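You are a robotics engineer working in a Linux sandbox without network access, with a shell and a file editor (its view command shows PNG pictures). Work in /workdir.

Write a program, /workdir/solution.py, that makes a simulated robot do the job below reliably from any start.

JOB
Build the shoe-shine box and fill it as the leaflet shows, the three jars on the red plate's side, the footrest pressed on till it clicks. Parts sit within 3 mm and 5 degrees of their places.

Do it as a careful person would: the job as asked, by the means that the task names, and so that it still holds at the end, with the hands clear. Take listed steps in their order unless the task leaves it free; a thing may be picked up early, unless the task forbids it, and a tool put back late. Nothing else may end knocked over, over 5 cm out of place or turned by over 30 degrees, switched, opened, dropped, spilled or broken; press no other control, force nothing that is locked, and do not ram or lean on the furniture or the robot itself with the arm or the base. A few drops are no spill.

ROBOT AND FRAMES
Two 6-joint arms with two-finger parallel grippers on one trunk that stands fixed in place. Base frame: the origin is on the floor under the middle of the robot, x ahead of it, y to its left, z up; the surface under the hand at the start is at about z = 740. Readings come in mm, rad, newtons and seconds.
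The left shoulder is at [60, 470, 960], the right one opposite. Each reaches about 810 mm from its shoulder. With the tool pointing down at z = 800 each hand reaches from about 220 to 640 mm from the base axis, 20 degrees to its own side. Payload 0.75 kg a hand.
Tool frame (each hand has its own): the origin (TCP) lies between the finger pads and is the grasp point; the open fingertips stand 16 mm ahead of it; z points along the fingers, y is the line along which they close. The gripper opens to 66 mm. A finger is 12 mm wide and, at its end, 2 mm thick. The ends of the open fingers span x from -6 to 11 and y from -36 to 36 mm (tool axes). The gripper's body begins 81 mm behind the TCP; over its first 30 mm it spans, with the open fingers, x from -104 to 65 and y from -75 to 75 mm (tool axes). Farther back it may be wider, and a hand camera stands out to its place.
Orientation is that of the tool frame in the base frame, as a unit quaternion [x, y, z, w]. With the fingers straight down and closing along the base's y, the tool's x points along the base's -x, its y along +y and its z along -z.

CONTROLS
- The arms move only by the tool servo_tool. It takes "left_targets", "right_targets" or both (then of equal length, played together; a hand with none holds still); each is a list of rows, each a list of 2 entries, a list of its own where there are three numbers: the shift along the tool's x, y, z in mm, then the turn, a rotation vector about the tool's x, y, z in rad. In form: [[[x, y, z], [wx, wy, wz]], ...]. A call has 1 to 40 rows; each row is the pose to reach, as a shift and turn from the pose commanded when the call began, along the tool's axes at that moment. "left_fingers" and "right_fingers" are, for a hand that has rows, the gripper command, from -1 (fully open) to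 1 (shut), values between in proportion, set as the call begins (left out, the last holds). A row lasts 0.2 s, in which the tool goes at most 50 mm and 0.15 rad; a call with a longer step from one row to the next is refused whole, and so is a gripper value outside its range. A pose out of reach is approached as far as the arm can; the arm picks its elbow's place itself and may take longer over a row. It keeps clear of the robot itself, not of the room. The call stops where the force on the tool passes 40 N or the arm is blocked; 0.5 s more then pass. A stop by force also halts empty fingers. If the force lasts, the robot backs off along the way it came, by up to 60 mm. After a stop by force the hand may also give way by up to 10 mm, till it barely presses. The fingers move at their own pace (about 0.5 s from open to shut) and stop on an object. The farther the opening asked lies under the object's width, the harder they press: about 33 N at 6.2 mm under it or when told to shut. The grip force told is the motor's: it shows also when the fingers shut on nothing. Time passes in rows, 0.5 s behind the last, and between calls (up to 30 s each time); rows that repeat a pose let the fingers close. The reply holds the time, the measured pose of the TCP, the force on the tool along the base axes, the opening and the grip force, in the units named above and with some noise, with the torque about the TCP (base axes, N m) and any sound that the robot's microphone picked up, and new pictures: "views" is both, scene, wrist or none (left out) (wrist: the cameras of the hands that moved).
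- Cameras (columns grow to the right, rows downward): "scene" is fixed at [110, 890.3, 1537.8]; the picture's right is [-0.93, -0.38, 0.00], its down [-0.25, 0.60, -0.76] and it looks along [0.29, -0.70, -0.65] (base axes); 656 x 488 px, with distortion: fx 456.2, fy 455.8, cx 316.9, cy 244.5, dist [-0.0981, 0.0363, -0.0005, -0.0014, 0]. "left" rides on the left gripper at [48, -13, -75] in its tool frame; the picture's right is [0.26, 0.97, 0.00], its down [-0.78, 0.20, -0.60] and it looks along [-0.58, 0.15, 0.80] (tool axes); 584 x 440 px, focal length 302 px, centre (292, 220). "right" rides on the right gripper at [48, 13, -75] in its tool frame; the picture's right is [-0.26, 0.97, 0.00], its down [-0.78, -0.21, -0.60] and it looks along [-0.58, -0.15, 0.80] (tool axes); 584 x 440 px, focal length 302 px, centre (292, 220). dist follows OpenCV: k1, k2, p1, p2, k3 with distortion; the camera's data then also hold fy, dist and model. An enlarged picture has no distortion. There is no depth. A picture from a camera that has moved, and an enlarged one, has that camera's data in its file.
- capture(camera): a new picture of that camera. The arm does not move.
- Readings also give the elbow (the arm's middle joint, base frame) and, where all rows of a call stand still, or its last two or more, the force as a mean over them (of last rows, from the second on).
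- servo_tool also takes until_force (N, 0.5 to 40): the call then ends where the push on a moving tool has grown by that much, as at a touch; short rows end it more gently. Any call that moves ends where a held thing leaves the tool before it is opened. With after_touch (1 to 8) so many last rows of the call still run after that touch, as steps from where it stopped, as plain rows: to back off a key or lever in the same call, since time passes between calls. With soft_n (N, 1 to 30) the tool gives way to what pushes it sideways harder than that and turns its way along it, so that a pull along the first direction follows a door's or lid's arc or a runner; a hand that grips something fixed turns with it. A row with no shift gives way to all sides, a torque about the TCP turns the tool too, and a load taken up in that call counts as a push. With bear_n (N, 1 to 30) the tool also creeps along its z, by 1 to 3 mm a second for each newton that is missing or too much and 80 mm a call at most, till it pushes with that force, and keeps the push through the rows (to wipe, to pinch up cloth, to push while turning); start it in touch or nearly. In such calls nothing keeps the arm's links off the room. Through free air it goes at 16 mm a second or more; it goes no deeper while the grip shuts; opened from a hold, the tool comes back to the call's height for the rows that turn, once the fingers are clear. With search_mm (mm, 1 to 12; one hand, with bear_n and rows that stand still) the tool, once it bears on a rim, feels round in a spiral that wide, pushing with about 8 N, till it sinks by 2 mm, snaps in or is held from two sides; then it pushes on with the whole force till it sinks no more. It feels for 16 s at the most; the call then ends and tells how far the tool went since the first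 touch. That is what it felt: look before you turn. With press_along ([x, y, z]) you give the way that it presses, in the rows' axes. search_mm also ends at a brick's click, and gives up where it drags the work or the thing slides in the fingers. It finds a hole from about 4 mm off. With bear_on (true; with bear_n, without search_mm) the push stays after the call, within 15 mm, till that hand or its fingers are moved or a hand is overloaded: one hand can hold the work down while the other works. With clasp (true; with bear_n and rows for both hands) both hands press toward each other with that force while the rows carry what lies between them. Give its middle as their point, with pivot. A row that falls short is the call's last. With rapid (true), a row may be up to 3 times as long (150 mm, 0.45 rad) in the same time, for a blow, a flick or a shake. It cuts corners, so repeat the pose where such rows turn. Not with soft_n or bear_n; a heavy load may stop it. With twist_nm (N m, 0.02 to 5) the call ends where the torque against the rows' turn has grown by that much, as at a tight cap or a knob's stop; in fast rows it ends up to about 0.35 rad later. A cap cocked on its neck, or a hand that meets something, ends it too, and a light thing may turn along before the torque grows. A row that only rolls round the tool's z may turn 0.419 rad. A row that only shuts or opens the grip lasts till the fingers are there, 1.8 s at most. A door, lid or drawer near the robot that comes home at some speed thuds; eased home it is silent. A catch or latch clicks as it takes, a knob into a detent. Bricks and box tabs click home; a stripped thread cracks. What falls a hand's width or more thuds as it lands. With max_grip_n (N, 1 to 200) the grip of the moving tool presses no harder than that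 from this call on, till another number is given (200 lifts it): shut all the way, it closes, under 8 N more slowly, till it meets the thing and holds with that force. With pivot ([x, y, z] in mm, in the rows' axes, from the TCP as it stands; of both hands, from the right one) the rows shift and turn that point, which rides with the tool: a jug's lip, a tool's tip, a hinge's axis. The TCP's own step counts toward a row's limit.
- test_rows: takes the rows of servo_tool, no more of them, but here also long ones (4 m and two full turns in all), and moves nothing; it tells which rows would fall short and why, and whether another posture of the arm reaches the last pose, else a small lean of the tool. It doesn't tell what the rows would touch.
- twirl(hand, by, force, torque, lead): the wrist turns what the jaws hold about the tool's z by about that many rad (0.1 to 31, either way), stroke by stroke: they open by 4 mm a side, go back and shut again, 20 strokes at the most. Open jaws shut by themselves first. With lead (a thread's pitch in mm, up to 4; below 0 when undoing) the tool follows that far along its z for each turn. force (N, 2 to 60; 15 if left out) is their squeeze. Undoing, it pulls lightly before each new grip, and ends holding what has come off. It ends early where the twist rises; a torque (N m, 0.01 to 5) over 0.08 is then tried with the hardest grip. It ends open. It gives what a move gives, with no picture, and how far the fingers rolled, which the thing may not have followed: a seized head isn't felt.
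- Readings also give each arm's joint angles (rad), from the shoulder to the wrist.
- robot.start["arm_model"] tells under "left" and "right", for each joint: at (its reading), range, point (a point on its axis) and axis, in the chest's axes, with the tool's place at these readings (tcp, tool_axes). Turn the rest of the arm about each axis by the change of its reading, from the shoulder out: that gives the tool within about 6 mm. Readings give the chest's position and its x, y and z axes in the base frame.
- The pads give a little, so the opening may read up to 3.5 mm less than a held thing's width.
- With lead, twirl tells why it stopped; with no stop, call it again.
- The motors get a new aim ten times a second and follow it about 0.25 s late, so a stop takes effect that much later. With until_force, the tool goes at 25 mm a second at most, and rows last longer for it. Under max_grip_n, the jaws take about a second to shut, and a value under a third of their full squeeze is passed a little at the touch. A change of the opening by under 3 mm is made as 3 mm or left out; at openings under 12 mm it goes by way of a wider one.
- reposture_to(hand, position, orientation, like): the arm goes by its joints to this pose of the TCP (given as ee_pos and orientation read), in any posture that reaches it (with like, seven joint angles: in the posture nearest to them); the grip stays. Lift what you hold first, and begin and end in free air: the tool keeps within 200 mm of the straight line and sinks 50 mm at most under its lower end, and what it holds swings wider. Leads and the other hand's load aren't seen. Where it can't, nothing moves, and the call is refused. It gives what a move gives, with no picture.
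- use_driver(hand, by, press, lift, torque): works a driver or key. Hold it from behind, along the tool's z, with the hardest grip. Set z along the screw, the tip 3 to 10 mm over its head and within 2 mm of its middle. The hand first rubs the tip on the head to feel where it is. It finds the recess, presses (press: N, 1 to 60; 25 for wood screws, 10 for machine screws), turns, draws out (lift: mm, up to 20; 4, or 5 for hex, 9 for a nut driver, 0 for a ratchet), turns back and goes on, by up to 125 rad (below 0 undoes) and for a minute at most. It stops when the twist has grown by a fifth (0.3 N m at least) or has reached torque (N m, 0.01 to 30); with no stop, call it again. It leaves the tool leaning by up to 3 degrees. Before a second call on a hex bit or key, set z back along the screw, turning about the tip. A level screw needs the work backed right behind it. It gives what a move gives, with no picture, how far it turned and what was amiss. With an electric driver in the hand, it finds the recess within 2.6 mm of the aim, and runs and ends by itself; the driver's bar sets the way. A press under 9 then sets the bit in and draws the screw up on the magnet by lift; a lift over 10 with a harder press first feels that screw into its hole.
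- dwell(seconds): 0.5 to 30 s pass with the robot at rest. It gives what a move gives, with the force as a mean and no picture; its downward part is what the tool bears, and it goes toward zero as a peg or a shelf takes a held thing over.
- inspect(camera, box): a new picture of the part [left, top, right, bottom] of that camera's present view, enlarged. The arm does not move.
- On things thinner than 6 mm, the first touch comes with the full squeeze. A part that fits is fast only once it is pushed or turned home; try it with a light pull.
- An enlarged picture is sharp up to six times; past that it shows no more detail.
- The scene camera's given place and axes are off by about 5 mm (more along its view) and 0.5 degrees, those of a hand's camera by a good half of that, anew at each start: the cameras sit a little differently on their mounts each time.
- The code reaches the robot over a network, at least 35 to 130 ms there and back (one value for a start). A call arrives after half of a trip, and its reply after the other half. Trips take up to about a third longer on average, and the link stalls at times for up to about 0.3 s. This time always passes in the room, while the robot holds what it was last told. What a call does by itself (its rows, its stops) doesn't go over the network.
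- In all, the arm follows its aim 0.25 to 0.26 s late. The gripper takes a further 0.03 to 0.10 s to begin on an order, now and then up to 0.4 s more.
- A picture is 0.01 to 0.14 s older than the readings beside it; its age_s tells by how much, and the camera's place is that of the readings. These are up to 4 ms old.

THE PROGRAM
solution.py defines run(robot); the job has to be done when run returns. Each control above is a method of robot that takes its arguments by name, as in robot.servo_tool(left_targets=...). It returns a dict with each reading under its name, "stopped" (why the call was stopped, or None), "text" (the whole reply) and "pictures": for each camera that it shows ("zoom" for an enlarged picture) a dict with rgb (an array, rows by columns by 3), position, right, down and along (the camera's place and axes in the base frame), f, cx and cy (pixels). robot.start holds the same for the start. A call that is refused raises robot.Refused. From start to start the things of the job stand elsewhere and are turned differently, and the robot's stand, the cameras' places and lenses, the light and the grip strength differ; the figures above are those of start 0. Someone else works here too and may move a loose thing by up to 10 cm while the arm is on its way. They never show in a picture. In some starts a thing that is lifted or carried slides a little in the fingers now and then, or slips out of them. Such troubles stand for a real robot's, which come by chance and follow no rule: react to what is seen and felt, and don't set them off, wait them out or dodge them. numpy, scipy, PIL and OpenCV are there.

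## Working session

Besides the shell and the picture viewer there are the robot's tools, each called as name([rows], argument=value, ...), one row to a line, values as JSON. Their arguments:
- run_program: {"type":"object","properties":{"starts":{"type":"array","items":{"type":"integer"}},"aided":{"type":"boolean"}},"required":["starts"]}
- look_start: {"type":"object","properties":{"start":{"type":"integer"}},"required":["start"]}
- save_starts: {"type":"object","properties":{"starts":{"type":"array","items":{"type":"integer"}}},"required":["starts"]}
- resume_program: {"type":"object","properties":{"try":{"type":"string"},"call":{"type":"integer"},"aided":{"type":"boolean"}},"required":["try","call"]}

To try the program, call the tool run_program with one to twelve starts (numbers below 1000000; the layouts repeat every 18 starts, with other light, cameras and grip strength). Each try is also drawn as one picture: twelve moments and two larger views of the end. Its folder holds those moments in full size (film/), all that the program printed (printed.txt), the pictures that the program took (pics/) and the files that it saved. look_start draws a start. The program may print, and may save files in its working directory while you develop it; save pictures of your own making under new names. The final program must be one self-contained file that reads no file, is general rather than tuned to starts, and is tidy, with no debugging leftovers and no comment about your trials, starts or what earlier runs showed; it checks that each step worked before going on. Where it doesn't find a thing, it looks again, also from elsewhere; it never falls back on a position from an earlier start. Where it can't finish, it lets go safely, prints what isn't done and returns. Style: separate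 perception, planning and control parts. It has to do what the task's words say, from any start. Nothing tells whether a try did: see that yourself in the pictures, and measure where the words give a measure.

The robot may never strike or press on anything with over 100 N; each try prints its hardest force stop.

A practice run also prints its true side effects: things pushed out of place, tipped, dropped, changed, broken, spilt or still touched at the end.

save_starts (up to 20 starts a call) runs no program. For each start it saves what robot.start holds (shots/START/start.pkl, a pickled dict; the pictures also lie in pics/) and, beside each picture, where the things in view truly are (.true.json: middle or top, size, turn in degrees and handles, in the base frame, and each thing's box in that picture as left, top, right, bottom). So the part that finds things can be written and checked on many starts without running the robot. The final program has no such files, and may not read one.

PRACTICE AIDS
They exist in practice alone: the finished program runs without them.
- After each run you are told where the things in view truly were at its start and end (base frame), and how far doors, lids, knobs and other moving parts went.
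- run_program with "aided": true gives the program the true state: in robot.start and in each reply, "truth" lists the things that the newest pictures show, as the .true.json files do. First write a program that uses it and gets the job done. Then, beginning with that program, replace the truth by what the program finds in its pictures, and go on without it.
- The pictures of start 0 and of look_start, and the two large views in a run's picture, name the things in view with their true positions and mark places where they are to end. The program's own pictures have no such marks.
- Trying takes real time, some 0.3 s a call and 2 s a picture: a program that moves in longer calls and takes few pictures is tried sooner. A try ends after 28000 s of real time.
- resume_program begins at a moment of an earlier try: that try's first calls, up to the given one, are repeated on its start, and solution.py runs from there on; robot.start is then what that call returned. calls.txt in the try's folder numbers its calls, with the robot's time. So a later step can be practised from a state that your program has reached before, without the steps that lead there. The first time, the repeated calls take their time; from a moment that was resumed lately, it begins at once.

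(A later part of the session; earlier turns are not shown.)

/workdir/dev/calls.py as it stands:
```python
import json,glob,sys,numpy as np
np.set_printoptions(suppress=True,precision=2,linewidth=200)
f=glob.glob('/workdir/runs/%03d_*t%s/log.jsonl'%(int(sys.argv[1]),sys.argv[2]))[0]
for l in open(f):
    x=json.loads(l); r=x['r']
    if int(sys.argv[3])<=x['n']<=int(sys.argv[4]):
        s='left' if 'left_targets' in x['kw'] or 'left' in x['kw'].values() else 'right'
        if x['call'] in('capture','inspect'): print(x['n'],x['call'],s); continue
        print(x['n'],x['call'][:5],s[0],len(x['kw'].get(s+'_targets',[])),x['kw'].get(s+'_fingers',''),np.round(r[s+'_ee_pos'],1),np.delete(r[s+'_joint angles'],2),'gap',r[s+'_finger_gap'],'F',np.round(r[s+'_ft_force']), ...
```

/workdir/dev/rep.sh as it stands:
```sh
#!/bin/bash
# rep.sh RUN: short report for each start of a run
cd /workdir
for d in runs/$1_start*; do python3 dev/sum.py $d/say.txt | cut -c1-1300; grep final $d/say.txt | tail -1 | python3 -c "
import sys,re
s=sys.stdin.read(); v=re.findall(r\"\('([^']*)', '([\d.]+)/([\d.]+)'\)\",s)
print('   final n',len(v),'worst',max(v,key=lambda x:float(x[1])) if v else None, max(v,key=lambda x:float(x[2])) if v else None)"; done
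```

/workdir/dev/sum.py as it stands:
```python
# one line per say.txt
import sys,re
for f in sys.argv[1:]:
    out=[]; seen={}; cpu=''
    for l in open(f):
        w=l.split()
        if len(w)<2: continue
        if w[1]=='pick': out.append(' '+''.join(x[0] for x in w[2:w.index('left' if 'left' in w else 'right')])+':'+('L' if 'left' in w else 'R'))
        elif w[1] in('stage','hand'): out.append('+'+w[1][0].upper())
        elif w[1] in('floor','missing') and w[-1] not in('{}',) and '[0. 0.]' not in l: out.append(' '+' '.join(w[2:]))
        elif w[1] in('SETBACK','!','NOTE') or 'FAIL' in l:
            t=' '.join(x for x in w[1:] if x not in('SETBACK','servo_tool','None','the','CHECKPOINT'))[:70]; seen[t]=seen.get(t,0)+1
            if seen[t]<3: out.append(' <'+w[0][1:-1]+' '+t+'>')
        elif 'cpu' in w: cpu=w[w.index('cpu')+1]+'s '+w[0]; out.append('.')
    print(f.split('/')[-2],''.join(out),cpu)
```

run_program(starts=[132,133,134,136,137,138,140,142,143,144,145,146])

```text
start 132: the program ran to its end; ended at 1978 s after 994 calls; force stops 0; side effects: none; picture: runs/039_start132/film.png
truly, at the start (base frame, mm): box floor middle [435.0, 77.0, 750.0], turned -92.0 degrees; long green panel middle [473.0, 464.0, 769.0], turned 0.0 degrees; short green panel middle [473.0, 384.0, 769.0], turned 0.0 degrees; slotted divider middle [473.0, 304.0, 769.0], turned 0.0 degrees; brown rail middle [281.0, 218.0, 746.0], turned 0.0 degrees; long green panel middle [473.0, 424.0, 769.0], turned 0.0 degrees; short green panel middle [473.0, 344.0, 769.0], turned 0.0 degrees; slotted divider middle [473.0, 264.0, 769.0], turned 0.0 degrees; brown rail middle [277.0, -38.0, 746.0], turned -2.0 degrees; handle board middle [473.0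, 504.0, 813.0], turned 0.0 degrees; corner post middle [661.0, -184.0, 775.0], turned -59.0 degrees; corner post middle [498.0, -420.0, 775.0], turned 52.0 degrees; corner post middle [600.0, -315.0, 775.0], turned 68.0 degrees; corner post middle [444.0, -417.0, 775.0], turned -58.0 degrees; black cream jar middle [571.0, -179.0, 771.0], turned 80.0 degrees; brown cream jar middle [479.0, -177.0, 771.0], turned 42.0 degrees
truly, at the end (base frame, mm): box floor middle [435.0, 77.0, 750.0], turned -91.0 degrees; long green panel middle [514.0, 74.0, 783.0], turned 89.0 degrees; short green panel middle [433.0, -49.0, 783.0], turned -1.0 degrees; slotted divider middle [437.0, 116.0, 783.0], turned 179.0 degrees; brown rail middle [439.0, 201.0, 812.0], turned -91.0 degrees; long green panel middle [357.0, 78.0, 783.0], turned -91.0 degrees; short green panel middle [438.0, 201.0, 783.0], turned 179.0 degrees; slotted divider middle [435.0, 36.0, 783.0], turned 179.0 degrees; brown rail middle [433.0, -48.0, 812.0], turned -91.0 degrees; handle board middle [436.0, 76.0, 827.0], turned 89.0 degrees; corner post middle [517.0, 200.0, 783.0], turned 179.0 degrees; corner post middle [511.0, -50.0, 783.0], turned 89.0 degrees; corner post middle [361.0, 203.0, 783.0], turned -91.0 degrees; black cream jar middle [398.0, 157.0, 791.0], turned 48.0 degrees; brown cream jar middle [397.0, 77.0, 791.0], turned -64.0 degrees; white cream jar middle [395.0, -3.0, 791.0], turned 146.0 degrees
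The box is built and filled.

start 133: the program ran to its end; ended at 1785 s after 943 calls; force stops 0; side effects: none; picture: runs/039_start133/film.png
truly, at the start (base frame, mm): box floor middle [438.0, -13.0, 750.0], turned -92.0 degrees; long green panel middle [402.0, 384.0, 769.0], turned 4.0 degrees; short green panel middle [408.0, 305.0, 769.0], turned 4.0 degrees; slotted divider middle [413.0, 225.0, 769.0], turned 4.0 degrees; brown rail middle [289.0, 130.0, 746.0], turned 1.0 degrees; long green panel middle [405.0, 345.0, 769.0], turned 4.0 degrees; short green panel middle [411.0, 265.0, 769.0], turned 4.0 degrees; slotted divider middle [416.0, 185.0, 769.0], turned 4.0 degrees; brown rail middle [298.0, -92.0, 746.0], turned 1.0 degrees; handle board middle [399.0, 424.0, 813.0], turned 4.0 degrees; corner post middle [581.0, -137.0, 775.0], turned -3.0 degrees; corner post middle [505.0, -209.0, 775.0], turned 68.0 degrees; corner post middle [736.0, -369.0, 775.0], turned -42.0 degrees; corner post middle [547.0, -366.0, 775.0], turned 136.0 degrees; black cream jar middle [475.0, -397.0, 771.0], turned -131.0 degrees; brown cream jar middle [478.0, -294.0, 771.0], turned 36.0 degrees
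truly, at the end (base frame, mm): box floor middle [438.0, -13.0, 750.0], turned -92.0 degrees; long green panel middle [359.0, -10.0, 783.0], turned -92.0 degrees; short green panel middle [433.0, -138.0, 783.0], turned -2.0 degrees; slotted divider middle [439.0, 27.0, 783.0], turned -2.0 degrees; brown rail middle [443.0, 111.0, 812.0], turned -92.0 degrees; long green panel middle [516.0, -16.0, 783.0], turned 88.0 degrees; short green panel middle [442.0, 112.0, 783.0], turned 178.0 degrees; slotted divider middle [436.0, -53.0, 783.0], turned -2.0 degrees; brown rail middle [433.0, -138.0, 812.0], turned 88.0 degrees; handle board middle [438.0, -14.0, 827.0], turned -92.0 degrees; corner post middle [365.0, 115.0, 783.0], turned -92.0 degrees; corner post middle [355.0, -135.0, 783.0], turned -2.0 degrees; corner post middle [521.0, 109.0, 783.0], turned 178.0 degrees; corner post middle [511.0, -141.0, 783.0], turned 89.0 degrees; black cream jar middle [402.0, 68.0, 791.0], turned -133.0 degrees; brown cream jar middle [399.0, -11.0, 791.0], turned -161.0 degrees
The box is built and filled.

start 134: the program ran to its end; ended at 1821 s after 986 calls; force stops 0; side effects: none; picture: runs/039_start134/film.png
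truly, at the start (base frame, mm): box floor middle [437.0, -53.0, 750.0], turned -92.0 degrees; long green panel middle [422.0, 339.0, 769.0], turned 11.0 degrees; short green panel middle [437.0, 261.0, 769.0], turned 11.0 degrees; slotted divider middle [452.0, 182.0, 769.0], turned 11.0 degrees; brown rail middle [284.0, 151.0, 746.0], turned 5.0 degrees; long green panel middle [429.0, 300.0, 769.0], turned 11.0 degrees; short green panel middle [445.0, 222.0, 769.0], turned 11.0 degrees; slotted divider middle [460.0, 143.0, 769.0], turned 11.0 degrees; brown rail middle [289.0, -109.0, 746.0], turned 2.0 degrees; handle board middle [414.0, 379.0, 813.0], turned 11.0 degrees; corner post middle [495.0, -257.0, 775.0], turned 96.0 degrees; corner post middle [683.0, -215.0, 775.0], turned -99.0 degrees; corner post middle [396.0, -363.0, 780.0], turned -87.0 degrees; corner post middle [461.0, -407.0, 775.0], turned 110.0 degrees; black cream jar middle [391.0, -500.0, 771.0], turned 102.0 degrees; brown cream jar middle [692.0, -349.0, 771.0], turned -56.0 degrees
truly, at the end (base frame, mm): box floor middle [438.0, -54.0, 750.0], turned -92.0 degrees; long green panel middle [517.0, -57.0, 783.0], turned 88.0 degrees; short green panel middle [443.0, 71.0, 783.0], turned 178.0 degrees; slotted divider middle [437.0, -94.0, 783.0], turned 178.0 degrees; brown rail middle [444.0, 70.0, 812.0], turned -92.0 degrees; long green panel middle [360.0, -51.0, 783.0], turned -92.0 degrees; short green panel middle [433.0, -179.0, 783.0], turned -2.0 degrees; slotted divider middle [440.0, -14.0, 783.0], turned -2.0 degrees; brown rail middle [434.0, -179.0, 812.0], turned 88.0 degrees; handle board middle [438.0, -55.0, 827.0], turned 88.0 degrees; corner post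 middle [512.0, -182.0, 783.0], turned 88.0 degrees; corner post middle [522.0, 68.0, 783.0], turned 178.0 degrees; corner post middle [356.0, -176.0, 783.0], turned -2.0 degrees; corner post middle [365.0, 73.0, 783.0], turned -92.0 degrees; black cream jar middle [402.0, 26.0, 791.0], turned 37.0 degrees; brown cream jar middle [400.0, -53.0, 791.0], turned -57.0 degrees
The box is built and filled.

start 136: the program ran to its end; ended at 2026 s after 1140 calls; force stops 0; side effects: none; picture: runs/039_start136/film.png
truly, at the start (base frame, mm): box floor middle [501.0, -3.0, 750.0], turned -88.0 degrees; long green panel middle [435.0, 389.0, 769.0], turned -6.0 degrees; short green panel middle [426.0, 309.0, 769.0], turned -6.0 degrees; slotted divider middle [418.0, 230.0, 769.0], turned -6.0 degrees; brown rail middle [289.0, 135.0, 746.0], turned -169.0 degrees; long green panel middle [431.0, 349.0, 769.0], turned -6.0 degrees; short green panel middle [422.0, 270.0, 769.0], turned -6.0 degrees; slotted divider middle [414.0, 190.0, 769.0], turned -6.0 degrees; brown rail middle [274.0, -94.0, 746.0], turned -1.0 degrees; handle board middle [439.0, 429.0, 813.0], turned -6.0 degrees; corner post middle [732.0, -472.0, 775.0], turned 27.0 degrees; corner post middle [505.0, -206.0, 775.0], turned 84.0 degrees; corner post middle [350.0, -27.0, 775.0], turned 160.0 degrees; corner post middle [337.0, -139.0, 775.0], turned 103.0 degrees; black cream jar middle [554.0, -504.0, 771.0], turned 50.0 degrees; brown cream jar middle [517.0, -421.0, 771.0], turned 73.0 degrees
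truly, at the end (base frame, mm): box floor middle [464.0, -24.0, 750.0], turned -87.0 degrees; long green panel middle [542.0, -20.0, 783.0], turned 93.0 degrees; short green panel middle [471.0, -149.0, 783.0], turned 3.0 degrees; slotted divider middle [466.0, -65.0, 783.0], turned 3.0 degrees; brown rail middle [457.0, 100.0, 812.0], turned -87.0 degrees; long green panel middle [386.0, -29.0, 783.0], turned -87.0 degrees; short green panel middle [457.0, 101.0, 783.0], turned -177.0 degrees; slotted divider middle [462.0, 15.0, 783.0], turned -177.0 degrees; brown rail middle [471.0, -149.0, 812.0], turned 93.0 degrees; handle board middle [464.0, -25.0, 827.0], turned 93.0 degrees; corner post middle [535.0, 105.0, 783.0], turned -177.0 degrees; corner post middle [379.0, 96.0, 783.0], turned -87.0 degrees; corner post middle [393.0, -153.0, 783.0], turned 3.0 degrees; black cream jar middle [422.0, 54.0, 791.0], turned -22.0 degrees; brown cream jar middle [426.0, -26.0, 791.0], turned 136.0 degrees; white cream jar middle [431.0, -107.0, 791.0], turned 178.0 degrees
The box is built and filled.

start 137: the program ran to its end; ended at 2060 s after 1075 calls; force stops 0; side effects: none; picture: runs/039_start137/film.png
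truly, at the start (base frame, mm): box floor middle [498.0, 134.0, 750.0], turned -90.0 degrees; long green panel middle [485.0, 556.0, 769.0], turned -9.0 degrees; short green panel middle [473.0, 477.0, 769.0], turned -9.0 degrees; slotted divider middle [461.0, 398.0, 769.0], turned -9.0 degrees; brown rail middle [332.0, 267.0, 746.0], turned -6.0 degrees; long green panel middle [479.0, 517.0, 769.0], turned -9.0 degrees; short green panel middle [467.0, 437.0, 769.0], turned -9.0 degrees; slotted divider middle [455.0, 358.0, 769.0], turned -9.0 degrees; brown rail middle [336.0, 34.0, 746.0], turned -162.0 degrees; handle board middle [491.0, 596.0, 813.0], turned -9.0 degrees; corner post middle [761.0, -191.0, 775.0], turned -99.0 degrees; corner post middle [580.0, -222.0, 775.0], turned -59.0 degrees; corner post middle [599.0, -155.0, 775.0], turned 115.0 degrees; corner post middle [440.0, -250.0, 780.0], turned -91.0 degrees; black cream jar middle [607.0, -377.0, 771.0], turned 67.0 degrees; brown cream jar middle [569.0, -299.0, 771.0], turned -17.0 degrees
truly, at the end (base frame, mm): box floor middle [498.0, 134.0, 750.0], turned -90.0 degrees; long green panel middle [576.0, 134.0, 783.0], turned 90.0 degrees; short green panel middle [498.0, 8.0, 783.0], turned 0.0 degrees; slotted divider middle [498.0, 94.0, 783.0], turned -180.0 degrees; brown rail middle [497.0, 259.0, 812.0], turned -90.0 degrees; long green panel middle [420.0, 133.0, 783.0], turned -90.0 degrees; short green panel middle [497.0, 258.0, 783.0], turned -180.0 degrees; slotted divider middle [498.0, 174.0, 783.0], turned -180.0 degrees; brown rail middle [499.0, 8.0, 812.0], turned -90.0 degrees; handle board middle [497.0, 134.0, 827.0], turned -90.0 degrees; corner post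 middle [576.0, 259.0, 783.0], turned 180.0 degrees; corner post middle [420.0, 258.0, 783.0], turned -90.0 degrees; corner post middle [577.0, 9.0, 783.0], turned 90.0 degrees; corner post middle [420.0, 8.0, 783.0], turned 0.0 degrees; black cream jar middle [459.0, 214.0, 791.0], turned -158.0 degrees; brown cream jar middle [459.0, 133.0, 791.0], turned -63.0 degrees
The box is built and filled.

start 138: the program ran to its end; ended at 2608 s after 1337 calls; force stops 0; side effects: none; picture: runs/039_start138/film.png
truly, at the start (base frame, mm): box floor middle [484.0, 142.0, 750.0], turned 81.0 degrees; long green panel middle [438.0, 560.0, 769.0], turned 5.0 degrees; short green panel middle [445.0, 480.0, 769.0], turned 5.0 degrees; slotted divider middle [452.0, 401.0, 769.0], turned 5.0 degrees; brown rail middle [278.0, 281.0, 746.0], turned 2.0 degrees; long green panel middle [441.0, 520.0, 769.0], turned 5.0 degrees; short green panel middle [448.0, 441.0, 769.0], turned 5.0 degrees; slotted divider middle [456.0, 361.0, 769.0], turned 5.0 degrees; brown rail middle [272.0, 48.0, 746.0], turned -1.0 degrees; handle board middle [434.0, 600.0, 813.0], turned 5.0 degrees; corner post middle [488.0, -88.0, 754.0], turned 64.0 degrees; corner post middle [682.0, -103.0, 775.0], turned -47.0 degrees; corner post middle [534.0, -68.0, 775.0], turned 144.0 degrees; corner post middle [531.0, -331.0, 775.0], turned 99.0 degrees; black cream jar middle [414.0, -357.0, 771.0], turned 54.0 degrees; brown cream jar middle [597.0, -217.0, 771.0], turned 178.0 degrees
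truly, at the end (base frame, mm): box floor middle [445.0, 164.0, 750.0], turned 81.0 degrees; long green panel middle [367.0, 175.0, 783.0], turned -99.0 degrees; short green panel middle [424.0, 40.0, 783.0], turned -9.0 degrees; slotted divider middle [451.0, 202.0, 783.0], turned -9.0 degrees; brown rail middle [465.0, 287.0, 812.0], turned -99.0 degrees; long green panel middle [522.0, 151.0, 783.0], turned 81.0 degrees; short green panel middle [464.0, 287.0, 783.0], turned 171.0 degrees; slotted divider middle [438.0, 123.0, 783.0], turned -9.0 degrees; brown rail middle [425.0, 39.0, 812.0], turned 81.0 degrees; handle board middle [444.0, 163.0, 827.0], turned 81.0 degrees; corner post middle [541.0, 275.0, 783.0], turned 171.0 degrees; corner post middle [387.0, 299.0, 783.0], turned -99.0 degrees; corner post middle [348.0, 52.0, 783.0], turned -9.0 degrees; black cream jar middle [471.0, 78.0, 791.0], turned 30.0 degrees; brown cream jar middle [482.0, 157.0, 791.0], turned -71.0 degrees; white cream jar middle [495.0, 235.0, 791.0], turned 61.0 degrees
The box is built and filled.

start 140: the program ran to its end; ended at 2487 s after 1343 calls; force stops 3, the hardest at 43 N; side effects: none; picture: runs/039_start140/film.png
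truly, at the start (base frame, mm): box floor middle [500.0, 12.0, 750.0], turned -84.0 degrees; long green panel middle [488.0, 421.0, 769.0], turned 0.0 degrees; short green panel middle [488.0, 341.0, 769.0], turned 0.0 degrees; slotted divider middle [488.0, 261.0, 769.0], turned 0.0 degrees; brown rail middle [329.0, 205.0, 746.0], turned 0.0 degrees; long green panel middle [488.0, 381.0, 769.0], turned 0.0 degrees; short green panel middle [488.0, 301.0, 769.0], turned 0.0 degrees; slotted divider middle [488.0, 221.0, 769.0], turned 0.0 degrees; brown rail middle [329.0, -69.0, 746.0], turned -1.0 degrees; handle board middle [488.0, 461.0, 813.0], turned 0.0 degrees; corner post middle [535.0, -331.0, 775.0], turned -66.0 degrees; corner post middle [650.0, -260.0, 775.0], turned 157.0 degrees; corner post middle [668.0, -348.0, 775.0], turned -74.0 degrees; corner post middle [383.0, -182.0, 775.0], turned 144.0 degrees; black cream jar middle [545.0, -479.0, 771.0], turned 157.0 degrees; brown cream jar middle [705.0, -171.0, 771.0], turned -173.0 degrees
truly, at the end (base frame, mm): box floor middle [511.0, 36.0, 750.0], turned -82.0 degrees; long green panel middle [589.0, 47.0, 783.0], turned 98.0 degrees; short green panel middle [528.0, -87.0, 783.0], turned 8.0 degrees; slotted divider middle [506.0, 77.0, 783.0], turned 8.0 degrees; brown rail middle [528.0, -87.0, 812.0], turned -82.0 degrees; long green panel middle [434.0, 26.0, 783.0], turned -82.0 degrees; short green panel middle [495.0, 161.0, 783.0], turned -172.0 degrees; slotted divider middle [517.0, -3.0, 783.0], turned 8.0 degrees; brown rail middle [495.0, 160.0, 812.0], turned 98.0 degrees; handle board middle [512.0, 37.0, 827.0], turned -82.0 degrees; corner post middle [417.0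, 150.0, 783.0], turned -82.0 degrees; corner post middle [606.0, -77.0, 783.0], turned 97.0 degrees; corner post middle [572.0, 171.0, 783.0], turned -172.0 degrees; corner post middle [451.0, -98.0, 783.0], turned 8.0 degrees; black cream jar middle [461.0, 110.0, 791.0], turned -60.0 degrees; brown cream jar middle [472.0, 31.0, 791.0], turned -178.0 degrees
The box is built and filled.

start 142: the program ran to its end; ended at 2344 s after 1242 calls; force stops 0; side effects: none; picture: runs/039_start142/film.png
truly, at the start (base frame, mm): box floor middle [509.0, 70.0, 750.0], turned -93.0 degrees; long green panel middle [459.0, 484.0, 769.0], turned 0.0 degrees; short green panel middle [459.0, 404.0, 769.0], turned 0.0 degrees; slotted divider middle [459.0, 324.0, 769.0], turned 0.0 degrees; brown rail middle [292.0, 322.0, 746.0], turned -12.0 degrees; long green panel middle [459.0, 444.0, 769.0], turned 0.0 degrees; short green panel middle [459.0, 364.0, 769.0], turned 0.0 degrees; slotted divider middle [459.0, 284.0, 769.0], turned 0.0 degrees; brown rail middle [304.0, 110.0, 746.0], turned 18.0 degrees; handle board middle [459.0, 524.0, 813.0], turned 0.0 degrees; corner post middle [477.0, -163.0, 775.0], turned -164.0 degrees; corner post middle [486.0, -317.0, 754.0], turned -74.0 degrees; corner post middle [306.0, -29.0, 775.0], turned -10.0 degrees; corner post middle [501.0, -235.0, 775.0], turned 58.0 degrees; black cream jar middle [690.0, -137.0, 771.0], turned 23.0 degrees; brown cream jar middle [582.0, -216.0, 771.0], turned 89.0 degrees
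truly, at the end (base frame, mm): box floor middle [470.0, 94.0, 750.0], turned -92.0 degrees; long green panel middle [549.0, 91.0, 783.0], turned 88.0 degrees; slotted divider middle [469.0, 54.0, 783.0], turned 178.0 degrees; long green panel middle [392.0, 96.0, 783.0], turned -92.0 degrees; short green panel middle [473.0, 219.0, 783.0], turned 178.0 degrees; slotted divider middle [471.0, 134.0, 783.0], turned 178.0 degrees; brown rail middle [474.0, 219.0, 812.0], turned 88.0 degrees; handle board middle [470.0, 94.0, 827.0], turned 89.0 degrees; corner post middle [389.0, -29.0, 783.0], turned -2.0 degrees; corner post middle [552.0, 217.0, 783.0], turned 178.0 degrees; corner post middle [396.0, 221.0, 783.0], turned -92.0 degrees; black cream jar middle [433.0, 174.0, 791.0], turned -98.0 degrees; brown cream jar middle [431.0, 95.0, 791.0], turned 74.0 degrees; white cream jar middle [430.0, 14.0, 791.0], turned -70.0 degrees; blue cleaner bottle middle [511.0, 173.0, 811.0], turned 79.0 degrees; round dauber brush middle [509.0, 93.0, 800.0], turned 90.0 degrees
The box is built and filled.

start 143: the program ran to its end; ended at 2210 s after 1151 calls; force stops 0; side effects: none; picture: runs/039_start143/film.png
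truly, at the start (base frame, mm): box floor middle [455.0, 80.0, 750.0], turned -90.0 degrees; long green panel middle [448.0, 487.0, 769.0], turned 3.0 degrees; short green panel middle [452.0, 407.0, 769.0], turned 3.0 degrees; slotted divider middle [456.0, 327.0, 769.0], turned 3.0 degrees; brown rail middle [289.0, 232.0, 746.0], turned -8.0 degrees; long green panel middle [450.0, 447.0, 769.0], turned 3.0 degrees; short green panel middle [454.0, 367.0, 769.0], turned 3.0 degrees; slotted divider middle [458.0, 287.0, 769.0], turned 3.0 degrees; brown rail middle [287.0, -29.0, 746.0], turned 0.0 degrees; handle board middle [446.0, 527.0, 813.0], turned 3.0 degrees; corner post middle [635.0, -155.0, 775.0], turned -103.0 degrees; corner post middle [565.0, -280.0, 775.0], turned 42.0 degrees; corner post middle [546.0, -356.0, 775.0], turned -65.0 degrees; corner post middle [574.0, -108.0, 775.0], turned -107.0 degrees; black cream jar middle [475.0, -326.0, 771.0], turned -27.0 degrees; brown cream jar middle [662.0, -69.0, 771.0], turned 178.0 degrees
truly, at the end (base frame, mm): box floor middle [455.0, 80.0, 750.0], turned -90.0 degrees; long green panel middle [377.0, 79.0, 783.0], turned -90.0 degrees; short green panel middle [455.0, -46.0, 783.0], turned 0.0 degrees; slotted divider middle [455.0, 119.0, 783.0], turned -180.0 degrees; brown rail middle [455.0, -46.0, 812.0], turned -90.0 degrees; long green panel middle [533.0, 80.0, 783.0], turned 90.0 degrees; short green panel middle [454.0, 205.0, 783.0], turned 180.0 degrees; slotted divider middle [455.0, 39.0, 783.0], turned -180.0 degrees; brown rail middle [455.0, 204.0, 812.0], turned -90.0 degrees; handle board middle [455.0, 79.0, 827.0], turned 90.0 degrees; corner post middle [533.0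, 205.0, 783.0], turned -180.0 degrees; corner post middle [377.0, 205.0, 783.0], turned -90.0 degrees; black cream jar middle [415.0, 160.0, 791.0], turned -72.0 degrees; brown cream jar middle [415.0, 80.0, 791.0], turned -162.0 degrees; white cream jar middle [417.0, 0.0, 791.0], turned -142.0 degrees; blue cleaner bottle middle [494.0, 160.0, 811.0], turned -25.0 degrees
The box is built and filled.

start 144: the program ran to its end; ended at 1988 s after 1011 calls; force stops 0; side effects: none; picture: runs/039_start144/film.png
truly, at the start (base frame, mm): box floor middle [455.0, 80.0, 750.0], turned -90.0 degrees; long green panel middle [453.0, 513.0, 769.0], turned -1.0 degrees; short green panel middle [452.0, 433.0, 769.0], turned -1.0 degrees; slotted divider middle [451.0, 353.0, 769.0], turned -1.0 degrees; brown rail middle [289.0, 216.0, 746.0], turned 172.0 degrees; long green panel middle [453.0, 473.0, 769.0], turned -1.0 degrees; short green panel middle [452.0, 393.0, 769.0], turned -1.0 degrees; slotted divider middle [451.0, 313.0, 769.0], turned -1.0 degrees; brown rail middle [282.0, -2.0, 746.0], turned -5.0 degrees; handle board middle [454.0, 553.0, 813.0], turned -1.0 degrees; corner post middle [591.0, 57.0, 775.0], turned 10.0 degrees; corner post middle [570.0, -273.0, 775.0], turned 147.0 degrees; corner post middle [470.0, -202.0, 775.0], turned 153.0 degrees; corner post middle [450.0, -129.0, 775.0], turned -76.0 degrees; black cream jar middle [704.0, -305.0, 771.0], turned 19.0 degrees; brown cream jar middle [667.0, -149.0, 771.0], turned 7.0 degrees
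truly, at the end (base frame, mm): box floor middle [455.0, 80.0, 750.0], turned -90.0 degrees; long green panel middle [377.0, 80.0, 783.0], turned -90.0 degrees; short green panel middle [456.0, 205.0, 783.0], turned -180.0 degrees; slotted divider middle [456.0, 119.0, 783.0], turned -180.0 degrees; brown rail middle [456.0, 205.0, 812.0], turned -90.0 degrees; long green panel middle [534.0, 80.0, 783.0], turned 90.0 degrees; short green panel middle [456.0, -46.0, 783.0], turned 0.0 degrees; slotted divider middle [456.0, 39.0, 783.0], turned -180.0 degrees; brown rail middle [456.0, -45.0, 812.0], turned -90.0 degrees; handle board middle [456.0, 79.0, 827.0], turned -90.0 degrees; corner post middle [378.0, 205.0, 783.0], turned -90.0 degrees; corner post middle [533.0, -45.0, 783.0], turned 90.0 degrees; black cream jar middle [416.0, 160.0, 791.0], turned 79.0 degrees; brown cream jar middle [417.0, 80.0, 791.0], turned 40.0 degrees; white cream jar middle [417.0, 0.0, 791.0], turned -118.0 degrees; blue cleaner bottle middle [493.0, 159.0, 811.0], turned 177.0 degrees
The box is built and filled.

start 145: the program ran to its end; ended at 2111 s after 1089 calls; force stops 0; side effects: none; picture: runs/039_start145/film.png
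truly, at the start (base frame, mm): box floor middle [505.0, 80.0, 750.0], turned -90.0 degrees; long green panel middle [512.0, 484.0, 769.0], turned 5.0 degrees; short green panel middle [519.0, 405.0, 769.0], turned 5.0 degrees; slotted divider middle [526.0, 325.0, 769.0], turned 5.0 degrees; brown rail middle [349.0, 306.0, 746.0], turned -167.0 degrees; long green panel middle [515.0, 445.0, 769.0], turned 5.0 degrees; short green panel middle [522.0, 365.0, 769.0], turned 5.0 degrees; slotted divider middle [529.0, 285.0, 769.0], turned 5.0 degrees; brown rail middle [349.0, -68.0, 746.0], turned -12.0 degrees; handle board middle [509.0, 524.0, 813.0], turned 5.0 degrees; corner post middle [606.0, -107.0, 775.0], turned -23.0 degrees; corner post middle [522.0, -116.0, 775.0], turned -98.0 degrees; corner post middle [445.0, -270.0, 780.0], turned -90.0 degrees; corner post middle [659.0, -426.0, 775.0], turned -122.0 degrees; black cream jar middle [551.0, -428.0, 771.0], turned -22.0 degrees; brown cream jar middle [667.0, -200.0, 771.0], turned 93.0 degrees
truly, at the end (base frame, mm): box floor middle [504.0, 80.0, 750.0], turned -90.0 degrees; long green panel middle [584.0, 79.0, 783.0], turned 90.0 degrees; short green panel middle [504.0, 205.0, 783.0], turned -180.0 degrees; slotted divider middle [505.0, 39.0, 783.0], turned 0.0 degrees; brown rail middle [505.0, -45.0, 812.0], turned -90.0 degrees; long green panel middle [427.0, 79.0, 783.0], turned -90.0 degrees; short green panel middle [505.0, -46.0, 783.0], turned 0.0 degrees; slotted divider middle [505.0, 119.0, 783.0], turned 0.0 degrees; brown rail middle [505.0, 205.0, 812.0], turned 90.0 degrees; handle board middle [505.0, 79.0, 827.0], turned -90.0 degrees; corner post middle [583.0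, -45.0, 783.0], turned 90.0 degrees; corner post middle [427.0, 205.0, 783.0], turned -90.0 degrees; corner post middle [427.0, -45.0, 783.0], turned 0.0 degrees; corner post middle [583.0, 205.0, 783.0], turned -180.0 degrees; black cream jar middle [467.0, 159.0, 791.0], turned 58.0 degrees; brown cream jar middle [466.0, 80.0, 791.0], turned 78.0 degrees
The box is built and filled.

start 146: the program ran to its end; ended at 2084 s after 1067 calls; force stops 0; side effects: none; picture: runs/039_start146/film.png
truly, at the start (base frame, mm): box floor middle [480.0, 93.0, 750.0], turned -93.0 degrees; long green panel middle [525.0, 488.0, 769.0], turned -15.0 degrees; short green panel middle [505.0, 411.0, 769.0], turned -15.0 degrees; slotted divider middle [485.0, 334.0, 769.0], turned -15.0 degrees; brown rail middle [335.0, 298.0, 746.0], turned 2.0 degrees; long green panel middle [515.0, 450.0, 769.0], turned -15.0 degrees; short green panel middle [495.0, 372.0, 769.0], turned -15.0 degrees; slotted divider middle [474.0, 295.0, 769.0], turned -15.0 degrees; brown rail middle [313.0, 60.0, 746.0], turned 15.0 degrees; handle board middle [535.0, 527.0, 813.0], turned -15.0 degrees; corner post middle [497.0, -364.0, 775.0], turned -169.0 degrees; corner post middle [460.0, -194.0, 775.0], turned 106.0 degrees; corner post middle [644.0, -103.0, 775.0], turned 132.0 degrees; corner post middle [645.0, -204.0, 775.0], turned 106.0 degrees; black cream jar middle [590.0, -337.0, 771.0], turned -139.0 degrees; brown cream jar middle [467.0, -105.0, 771.0], turned 152.0 degrees
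truly, at the end (base frame, mm): box floor middle [480.0, 93.0, 750.0], turned -93.0 degrees; long green panel middle [559.0, 89.0, 783.0], turned 87.0 degrees; short green panel middle [475.0, -33.0, 783.0], turned -3.0 degrees; slotted divider middle [479.0, 52.0, 783.0], turned 177.0 degrees; brown rail middle [475.0, -33.0, 812.0], turned 87.0 degrees; long green panel middle [403.0, 96.0, 783.0], turned -93.0 degrees; short green panel middle [486.0, 218.0, 783.0], turned 177.0 degrees; slotted divider middle [482.0, 132.0, 783.0], turned 177.0 degrees; brown rail middle [487.0, 217.0, 812.0], turned 87.0 degrees; handle board middle [480.0, 92.0, 827.0], turned 87.0 degrees; corner post middle [397.0, -29.0, 783.0], turned -3.0 degrees; corner post middle [408.0, 221.0, 783.0], turned -93.0 degrees; corner post middle [565.0, 214.0, 783.0], turned 178.0 degrees; corner post middle [553.0, -36.0, 783.0], turned 87.0 degrees; black cream jar middle [446.0, 173.0, 791.0], turned -22.0 degrees; brown cream jar middle [442.0, 94.0, 791.0], turned -167.0 degrees
The box is built and filled.
```

```bash
cd /workdir; dev/rep.sh 039 2>&1 | cut -c1-420 | head -120
```

```text
039_start132  cp:R. cp:R. cp:R+S cp:L. cp:R+S cp:L. lp:L. lp:L+S lp:L. sp:L. sp:L. d:L. d:L. hb:L. r:R. r:L. bj:R. bj:R. wj:R. b:R+S b:L. b:R+S b:L. c:L <864 ! stopped in row 7 (left hand): held thing left tool; commanded pose i> <865 can is not where it was> c:L. f:R. <972 ! {'heard': 'snap'}> 443s [963]
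   final n 20 worst ('long ', '1.1', '0.2') ('corne', '0.7', '0.9')
039_start133  cp:R. cp:R. cp:R+S cp:L. cp:R+S cp:L. lp:L. lp:L+S lp:R. sp:L. sp:L+S sp:R. d:L. d:L. hb:L. r:R. r:L. bj:R. bj:R. wj:R. b:R. b:R. c:R. f:R. <921 ! {'heard': 'snap'}> 356s [910]
   final n 20 worst ('bottl', '1.7', '0.0') ('corne', '0.8', '0.5')
039_start134  cp:R. cp:R. cp:R. cp:R+S cp:L. lp:L. lp:L+S lp:R. sp:L. sp:L+S sp:R. d:L. d:L+S d:R. hb:L. r:L. r:R. bj:R. bj:R. wj:R. b:R. b:R <850 bottle does not sit right> b:L. c:R. f:R. <965 ! {'heard': 'snap'}> 352s [955]
   final n 20 worst ('black', '1.4', '0.1') ('corne', '0.7', '0.6')
039_start136  move [-38.11 -22. ] 1 cp:R. cp:R. cp:R+S cp:L. cp:R+S cp:L. lp:L. lp:L+S lp:L+S lp:R. sp:L. sp:L+S sp:R. d:L. d:L+S d:R. hb:L. r:R. r:L. bj:R. bj:R. wj:R. b:R. b:R. c:R. f:R. <1117 ! {'heard': 'snap'}> 460s [1107]
   final n 20 worst ('black', '1.4', '0.0') ('corne', '1.3', '0.9')
039_start137  cp:R. cp:R+S cp:L. cp:R. cp:R+S cp:L. lp:L. lp:L+S lp:L. sp:L. sp:L. d:L. d:L. hb:L. r:L. r:L. bj:R. bj:R+S bj:L. wj:R. b:R+S b:L. b:R+S b:L. c:R. f:R+S f:L. <1055 ! {'heard': 'snap'}> 420s [1045]
   final n 20 worst ('bottl', '1.5', '0.0') ('corne', '0.2', '0.9')
039_start138  move [-38.11 22. ] 0 cp:R. cp:L. cp:R+S cp:L. cp:R <269 corner post is not where it was> <289 NOTE shove corner post> <298 corner post is not where it was> <316 NOTE aside can> <342 NOTE aside brown jar> cp:R+H. lp:L. lp:L+S lp:L. sp:L. sp:L. d:L. d:L. hb:L. r:L. r:L. bj:R+S bj:L. bj:R <974 black jar does not sit right> bj:L. wj:R+S wj:L <1064 white jar does not sit right> wj:L. b:R. b:R <1165 bottle do
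   final n 20 worst ('corne', '1.5', '0.7') ('corne', '0.3', '0.8')
039_start140  move [-21.65 12.5 ] 1 <82 box floor is not where it was> move [-56.29 32.5 ] 0 cp:R. cp:R. cp:R+S cp:L. cp:R+S cp:L. lp:L. lp:L+S lp:L <485 ! stopped in row 9 (left hand): force on tool passed its limit at 43 N> <487 hand does not get round long panel> lp:L <493 ! stopped in row 8 (left hand): force on tool passed its limit at 42 N> <495 hand does not get round long panel> lp:L <502 ! stopped in row 8 (
   final n 20 worst ('black', '1.4', '0.0') ('corne', '0.7', '1.3')
039_start142  move [-38.11 22. ] 1 cp:L. cp:R. cp:R. cp:R+S cp:L <365 corner post does not go in>. lp:L. lp:L+S lp:L. sp:L. sp:L. d:L. d:L. hb:L. r:L <749 rail is not where it was> r:L. r:L. bj:R. bj:R+S bj:L. wj:R <933 ! stopped in row 8 (right hand): held thing left tool; commanded pose > <934 white jar is not where it was> wj:R <961 ! stopped in row 10 (right hand): held thing left tool; commanded pose> <962 white
   final n 20 worst ('can', '1.4', '0.0') ('corne', '0.5', '0.7')
039_start143  cp:R <141 corner post does not go in>. cp:R. cp:R+S cp:L. cp:R+S cp:L. lp:L. lp:L+S lp:L. sp:L. sp:L+S sp:R. d:L. d:L. hb:L. r:L. r:L. bj:R. bj:R. wj:R. b:R+S b:L. b:R+S b:L. c:R <984 ! stopped in row 8 (right hand): held thing left tool; commanded pose > <985 can is not where it was> c:R <1037 can does not sit right> c:L. f:R. <1131 ! {'heard': 'snap'}> 435s [1122]
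   final n 20 worst ('brown', '1.3', '0.1') ('corne', '0.7', '1.4')
039_start144  cp:R. cp:R. cp:L. cp:R+S cp:L. lp:L. lp:L+S lp:L. sp:L. sp:L+S sp:R. d:L. d:L. hb:L. r:R. r:L. bj:R <675 brown jar is not where it was> bj:R. bj:R. wj:R. b:R+S b:L. b:R+S <833 ! stopped in row 8 (right hand): held thing left tool; commanded pose > <834 bottle is not where it was> b:L. c:R. f:R. <990 ! {'heard': 'snap'}> 413s [980]
   final n 20 worst ('bottl', '1.5', '0.1') ('corne', '0.4', '1.0')
039_start145  cp:R. cp:R+S cp:L. cp:R+S cp:L. cp:R+S cp:R. lp:L. lp:L+S lp:L+S lp:L. sp:L. sp:L+S sp:R. d:L. d:L. hb:L. r:L. r:L. bj:R. bj:R+S bj:L. wj:R. b:R+S b:L <942 brush does not sit right> b:L. c:R.. f:R. <1068 ! {'heard': 'snap'}> 448s [1057]
   final n 20 worst ('brush', '1.9', '0.0') ('corne', '0.3', '1.4')
039_start146  cp:R. cp:R+S cp:L. cp:R. cp:R+S cp:L. lp:L. lp:L+S lp:L <366 NOTE tipped>. sp:L. sp:L+S sp:R. d:L. d:L. hb:L. r:L. r:L. bj:R. bj:R+S bj:L. wj:R. b:R+S b:L. b:R+S b:L <927 bottle does not sit right> b:L. c:R. f:R. <1047 ! {'heard': 'snap'}> 439s [1039]
   final n 20 worst ('bottl', '1.4', '0.0') ('corne', '1.0', '0.6')
```

View /workdir/runs/039_start140/film.png

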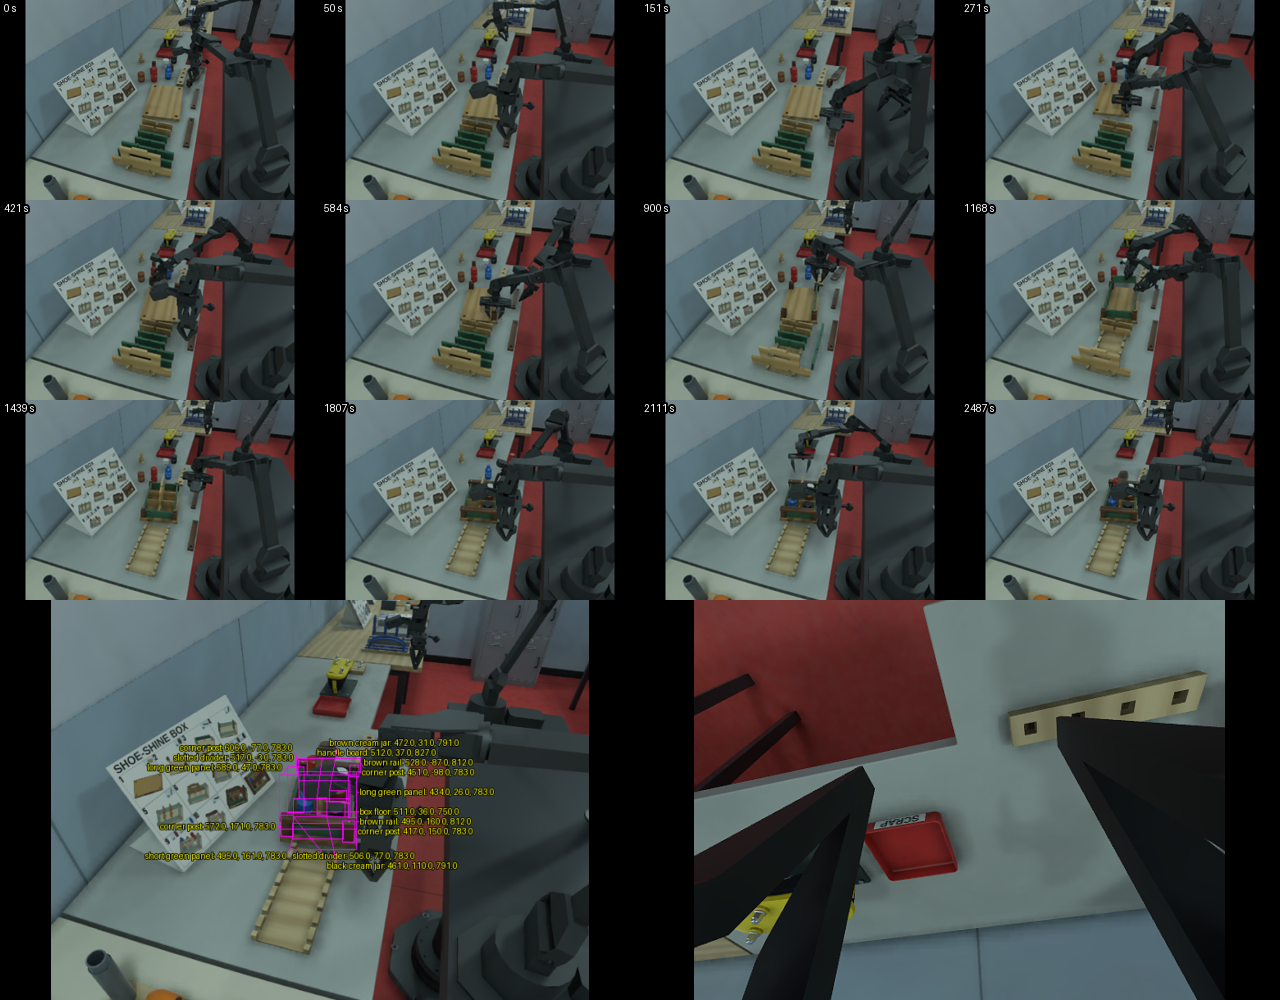

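```bash
cd /workdir; sed -n '/^\[4[4-9][0-9]\]/p;/^\[5[0-4][0-9]\]/p' runs/039_start140/say.txt | cut -c1-220; python3 dev/calls.py 39 140 478 504 | cut -c1-200; ls runs/039_start140 | grep -v "^p0\|^p1\|ck\|search"; ls runs/039_start140/film
```

```text
[440]    at [-0.3  0.7 10.5 -0.3 -0.1  9. ]
[441] long panel [-0.7  0.8 10.2 -0.7 -0.2  8. ] [ 1.  -0.2  2.8] hand [ -86.6   -0.4   44.9    0.3 -172.2   -0.2]
[442]    at [-0.5  0.8 -0.2 -0.5 -0.1 -1.2]
[443] long panel [-0.6  0.6 -0.2 -0.6  0.  -0.5] [-0.4  1.   4.9] hand [ -86.6   -0.3   44.4    0.2 -172.4   -0. ]
[447] left True 0.9 mm 0.1 deg
[447] CHECKPOINT long panel[-0.1  0.1 -0.1  0.   0.   0. ] cpu 421 t=782
[447] pick long panel left [-106.      0.     33.      0.      3.01    0.  ]
[459] stage
[460] high 110.0
[461] high 110.0
[476] pick long panel left [58.    0.   33.   -0.   -2.62 -0.  ]
[485]   ! servo_tool stopped in row 9 (left hand): the force on the tool passed its limit at 43 N (the readings are from after the stop); the commanded pose is now the measured one {}
[487] SETBACK the hand does not get round the long panel
[487] pick long panel left [58.    0.   33.   -0.   -2.62 -0.  ]
[493]   ! servo_tool stopped in row 8 (left hand): the force on the tool passed its limit at 42 N (the readings are from after the stop); the commanded pose is now the measured one {}
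[495] SETBACK the hand does not get round the long panel
[495] pick long panel left [58.    0.   33.   -0.   -2.62 -0.  ]
[502]   ! servo_tool stopped in row 8 (left hand): the force on the tool passed its limit at 42 N (the readings are from after the stop); the commanded pose is now the measured one {}
[504] SETBACK the hand does not get round the long panel
[522] searched {} [('white jar', array([ 599.27, -390.35,  740.37,   -0.  ,   -0.  ,   -0.  ]))]
[522] pick long panel left [75.    0.   33.   -0.   -2.88 -0.  ]
[534] place
[535] high 90.78554089701493
[536] high 36.31421635880599
[548]    hover 1 [-0.1 -0.3 -0.8 -0.1 -0.5 -0.7] aside [2. 0. 2. 0.] lean [-0.3 -0.4  0.3 -0.5]
[549]    at [ 1.7  0.2 38.7  1.5  0.2 47.4]
478 servo l 11  [371.6 421.3 859.2] [-0.19  0.14  2.25  0.72  0.93  0.92] gap 23.2 F [ 1. -0.  4.]  
479 capture left
480 servo l 6  [375.  395.7 813.9] [-0.09  0.27  2.28  0.82  0.77  0.88] gap 23.2 F [1. 2. 4.]  
481 capture left
482 servo l 3  [373.6 394.8 808.3] [-0.09  0.28  2.28  0.84  0.76  0.86] gap 23.2 F [ 1. -1.  4.]  
483 servo l 3  [373.4 394.4 808.4] [-0.09  0.28  2.28  0.84  0.76  0.86] gap 23.2 F [ 6. -0. -6.]  
484 servo l 3  [371.8 393.8 809.3] [-0.09  0.28  2.29  0.84  0.77  0.86] gap 23.2 F [ 3. -0. -6.]  
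485 servo l 13  [377.3 380.5 804.6] [-0.05  0.29  2.29  0.92  0.72  0.79] gap 23.2 F [-3. -0.  8.]  stopped in row 9 (left hand): the force on the tool passed its limit a
486 repos l 0  [377.3 380.7 804.8] [-0.05  0.29  2.29  0.92  0.72  0.78] gap 23.2 F [-5. -0.  4.]  
487 servo l 8  [376.1 401.9 844. ] [-0.12  0.18  2.28  0.79  0.84  0.88] gap 23.2 F [ 0. -1. -6.]  
488 servo l 4  [373.3 421.8 862.4] [-0.18  0.14  2.24  0.7   0.95  0.95] gap 23.2 F [-5. -1.  1.]  
489 capture left
490 servo l 6  [374.  397.2 815. ] [-0.1   0.27  2.28  0.83  0.79  0.87] gap 23.2 F [1. 1. 3.]  
491 capture left
492 servo l 4  [372.8 394.6 809.8] [-0.09  0.28  2.28  0.84  0.77  0.86] gap 23.2 F [2. 1. 3.]  
493 servo l 13  [381.  392.2 805.2] [-0.08  0.29  2.29  0.91  0.72  0.81] gap 23.2 F [1. 0. 4.]  stopped in row 8 (left hand): the force on the tool passed its limit a
494 repos l 0  [381.1 392.6 805.6] [-0.08  0.29  2.29  0.91  0.72  0.8 ] gap 23.2 F [ 1. -1. -1.]  
495 servo l 8  [378.8 413.8 844.7] [-0.16  0.17  2.27  0.79  0.84  0.89] gap 23.2 F [-0. -1. -7.]  
496 servo l 4  [373.9 420.8 861.1] [-0.18  0.15  2.23  0.7   0.95  0.95] gap 23.2 F [-6. -2.  0.]  
497 capture left
498 servo l 6  [372.8 397.5 816.2] [-0.1   0.26  2.28  0.83  0.79  0.86] gap 23.2 F [2. 1. 4.]  
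499 capture left
500 servo l 4  [372.5 395.4 810.2] [-0.1   0.28  2.29  0.85  0.78  0.85] gap 23.2 F [1. 2. 4.]  
501 servo l 3  [372.9 395.3 809.2] [-0.1   0.29  2.28  0.84  0.78  0.85] gap 23.2 F [-6. -0.  1.]  
502 servo l 12  [380.7 387.6 805.8] [-0.07  0.29  2.29  0.92  0.72  0.79] gap 23.2 F [-2.  2.  6.]  stopped in row 8 (left hand): the force on the tool passed its limit a
503 repos l 0  [380.7 388.9 805.7] [-0.08  0.29  2.29  0.92  0.73  0.79] gap 23.2 F [-4.  2.  5.]  
504 servo l 8  [378.7 409.8 843.9] [-0.15  0.18  2.27  0.8   0.85  0.87] gap 23.2 F [-1. -1. -6.]  
calls.txt
cases.pkl
edges.pkl
film
film.png
log.jsonl
pics
printed.txt
say.txt
see.txt
solution.py
00_0s.png
01_50s.png
02_151s.png
03_271s.png
04_421s.png
05_584s.png
06_900s.png
07_1168s.png
08_1439s.png
09_1807s.png
10_2111s.png
11_2487s.png
```

```bash
cd /workdir; for s in 138 140 142; do python3 dev/sum.py runs/039_start$s/say.txt | cut -c400-1500; done; cat dev/strip.py
```

```text
. b:R <1165 bottle does not sit right> b:L. c:L <1222 can does not sit right> c:L. f:R. <1312 ! {'heard': 'snap'}> 769s [1303]
 ! stopped in row 8 (left hand): force on tool passed its limit at 42 N> lp:L. sp:L. sp:L+S sp:R. d:L. d:L. hb:L. r:L. r:R. bj:R. wj:R. <968 NOTE aside can> bj:R. b:R+S b:L. b:R+S b:L <1151 bottle does not sit right> b:L. c:R <1213 can does not sit right> c:R. f:R. <1300 footrest does not click> <1309 ! {'right hand out of reach, approached as far as arm can': 'row 2 (ro> <1312 footrest does not click> <1317 ! {'heard': 'snap'}> 652s [1292]
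nded pose> <962 white jar is not where it was> wj:R. b:R+S b:L. c:R. b:R+S <1120 NOTE tipped> b:L. f:R. <1222 ! {'heard': 'snap'}> 614s [1211]
# solution.py = src without the debug lines
import glob,re
text=''.join(open(f).read() for f in sorted(glob.glob('/workdir/src/*.py')))
text=''.join(l for l in text.splitlines(True) if not re.match(r'\s*(say|dump|checkpoint|progress)\(',l))
open('/workdir/dev/clean.py','w').write(text)
print(len(text.splitlines()),'lines;',sum(len(l)>120 for l in text.splitlines()),'long;',re.findall(r'\b(?:say|REC|dump|checkpoint|progress)\b',text))
```

```bash
cd /workdir; sed -n 1,135p src/a_*.py | sed -n '1,20p'; grep -n "RANGE\|def joint_room" -A3 src/a_*.py | head -50; sed -n '/^PALM_SHAPE/,$p' src/a_*.py | head -30
```

```text
import contextlib
import functools
import itertools

import cv2
import numpy as np
from scipy.sparse.csgraph import dijkstra
from scipy.spatial import ConvexHull, KDTree
from scipy.spatial.transform import Rotation

# ======================================================================================
# Geometry
# ======================================================================================

RAD = np.pi / 180
UP = np.array([0.0, 0.0, 1.0])


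def vec(*values):
    return np.array(values, float)
```

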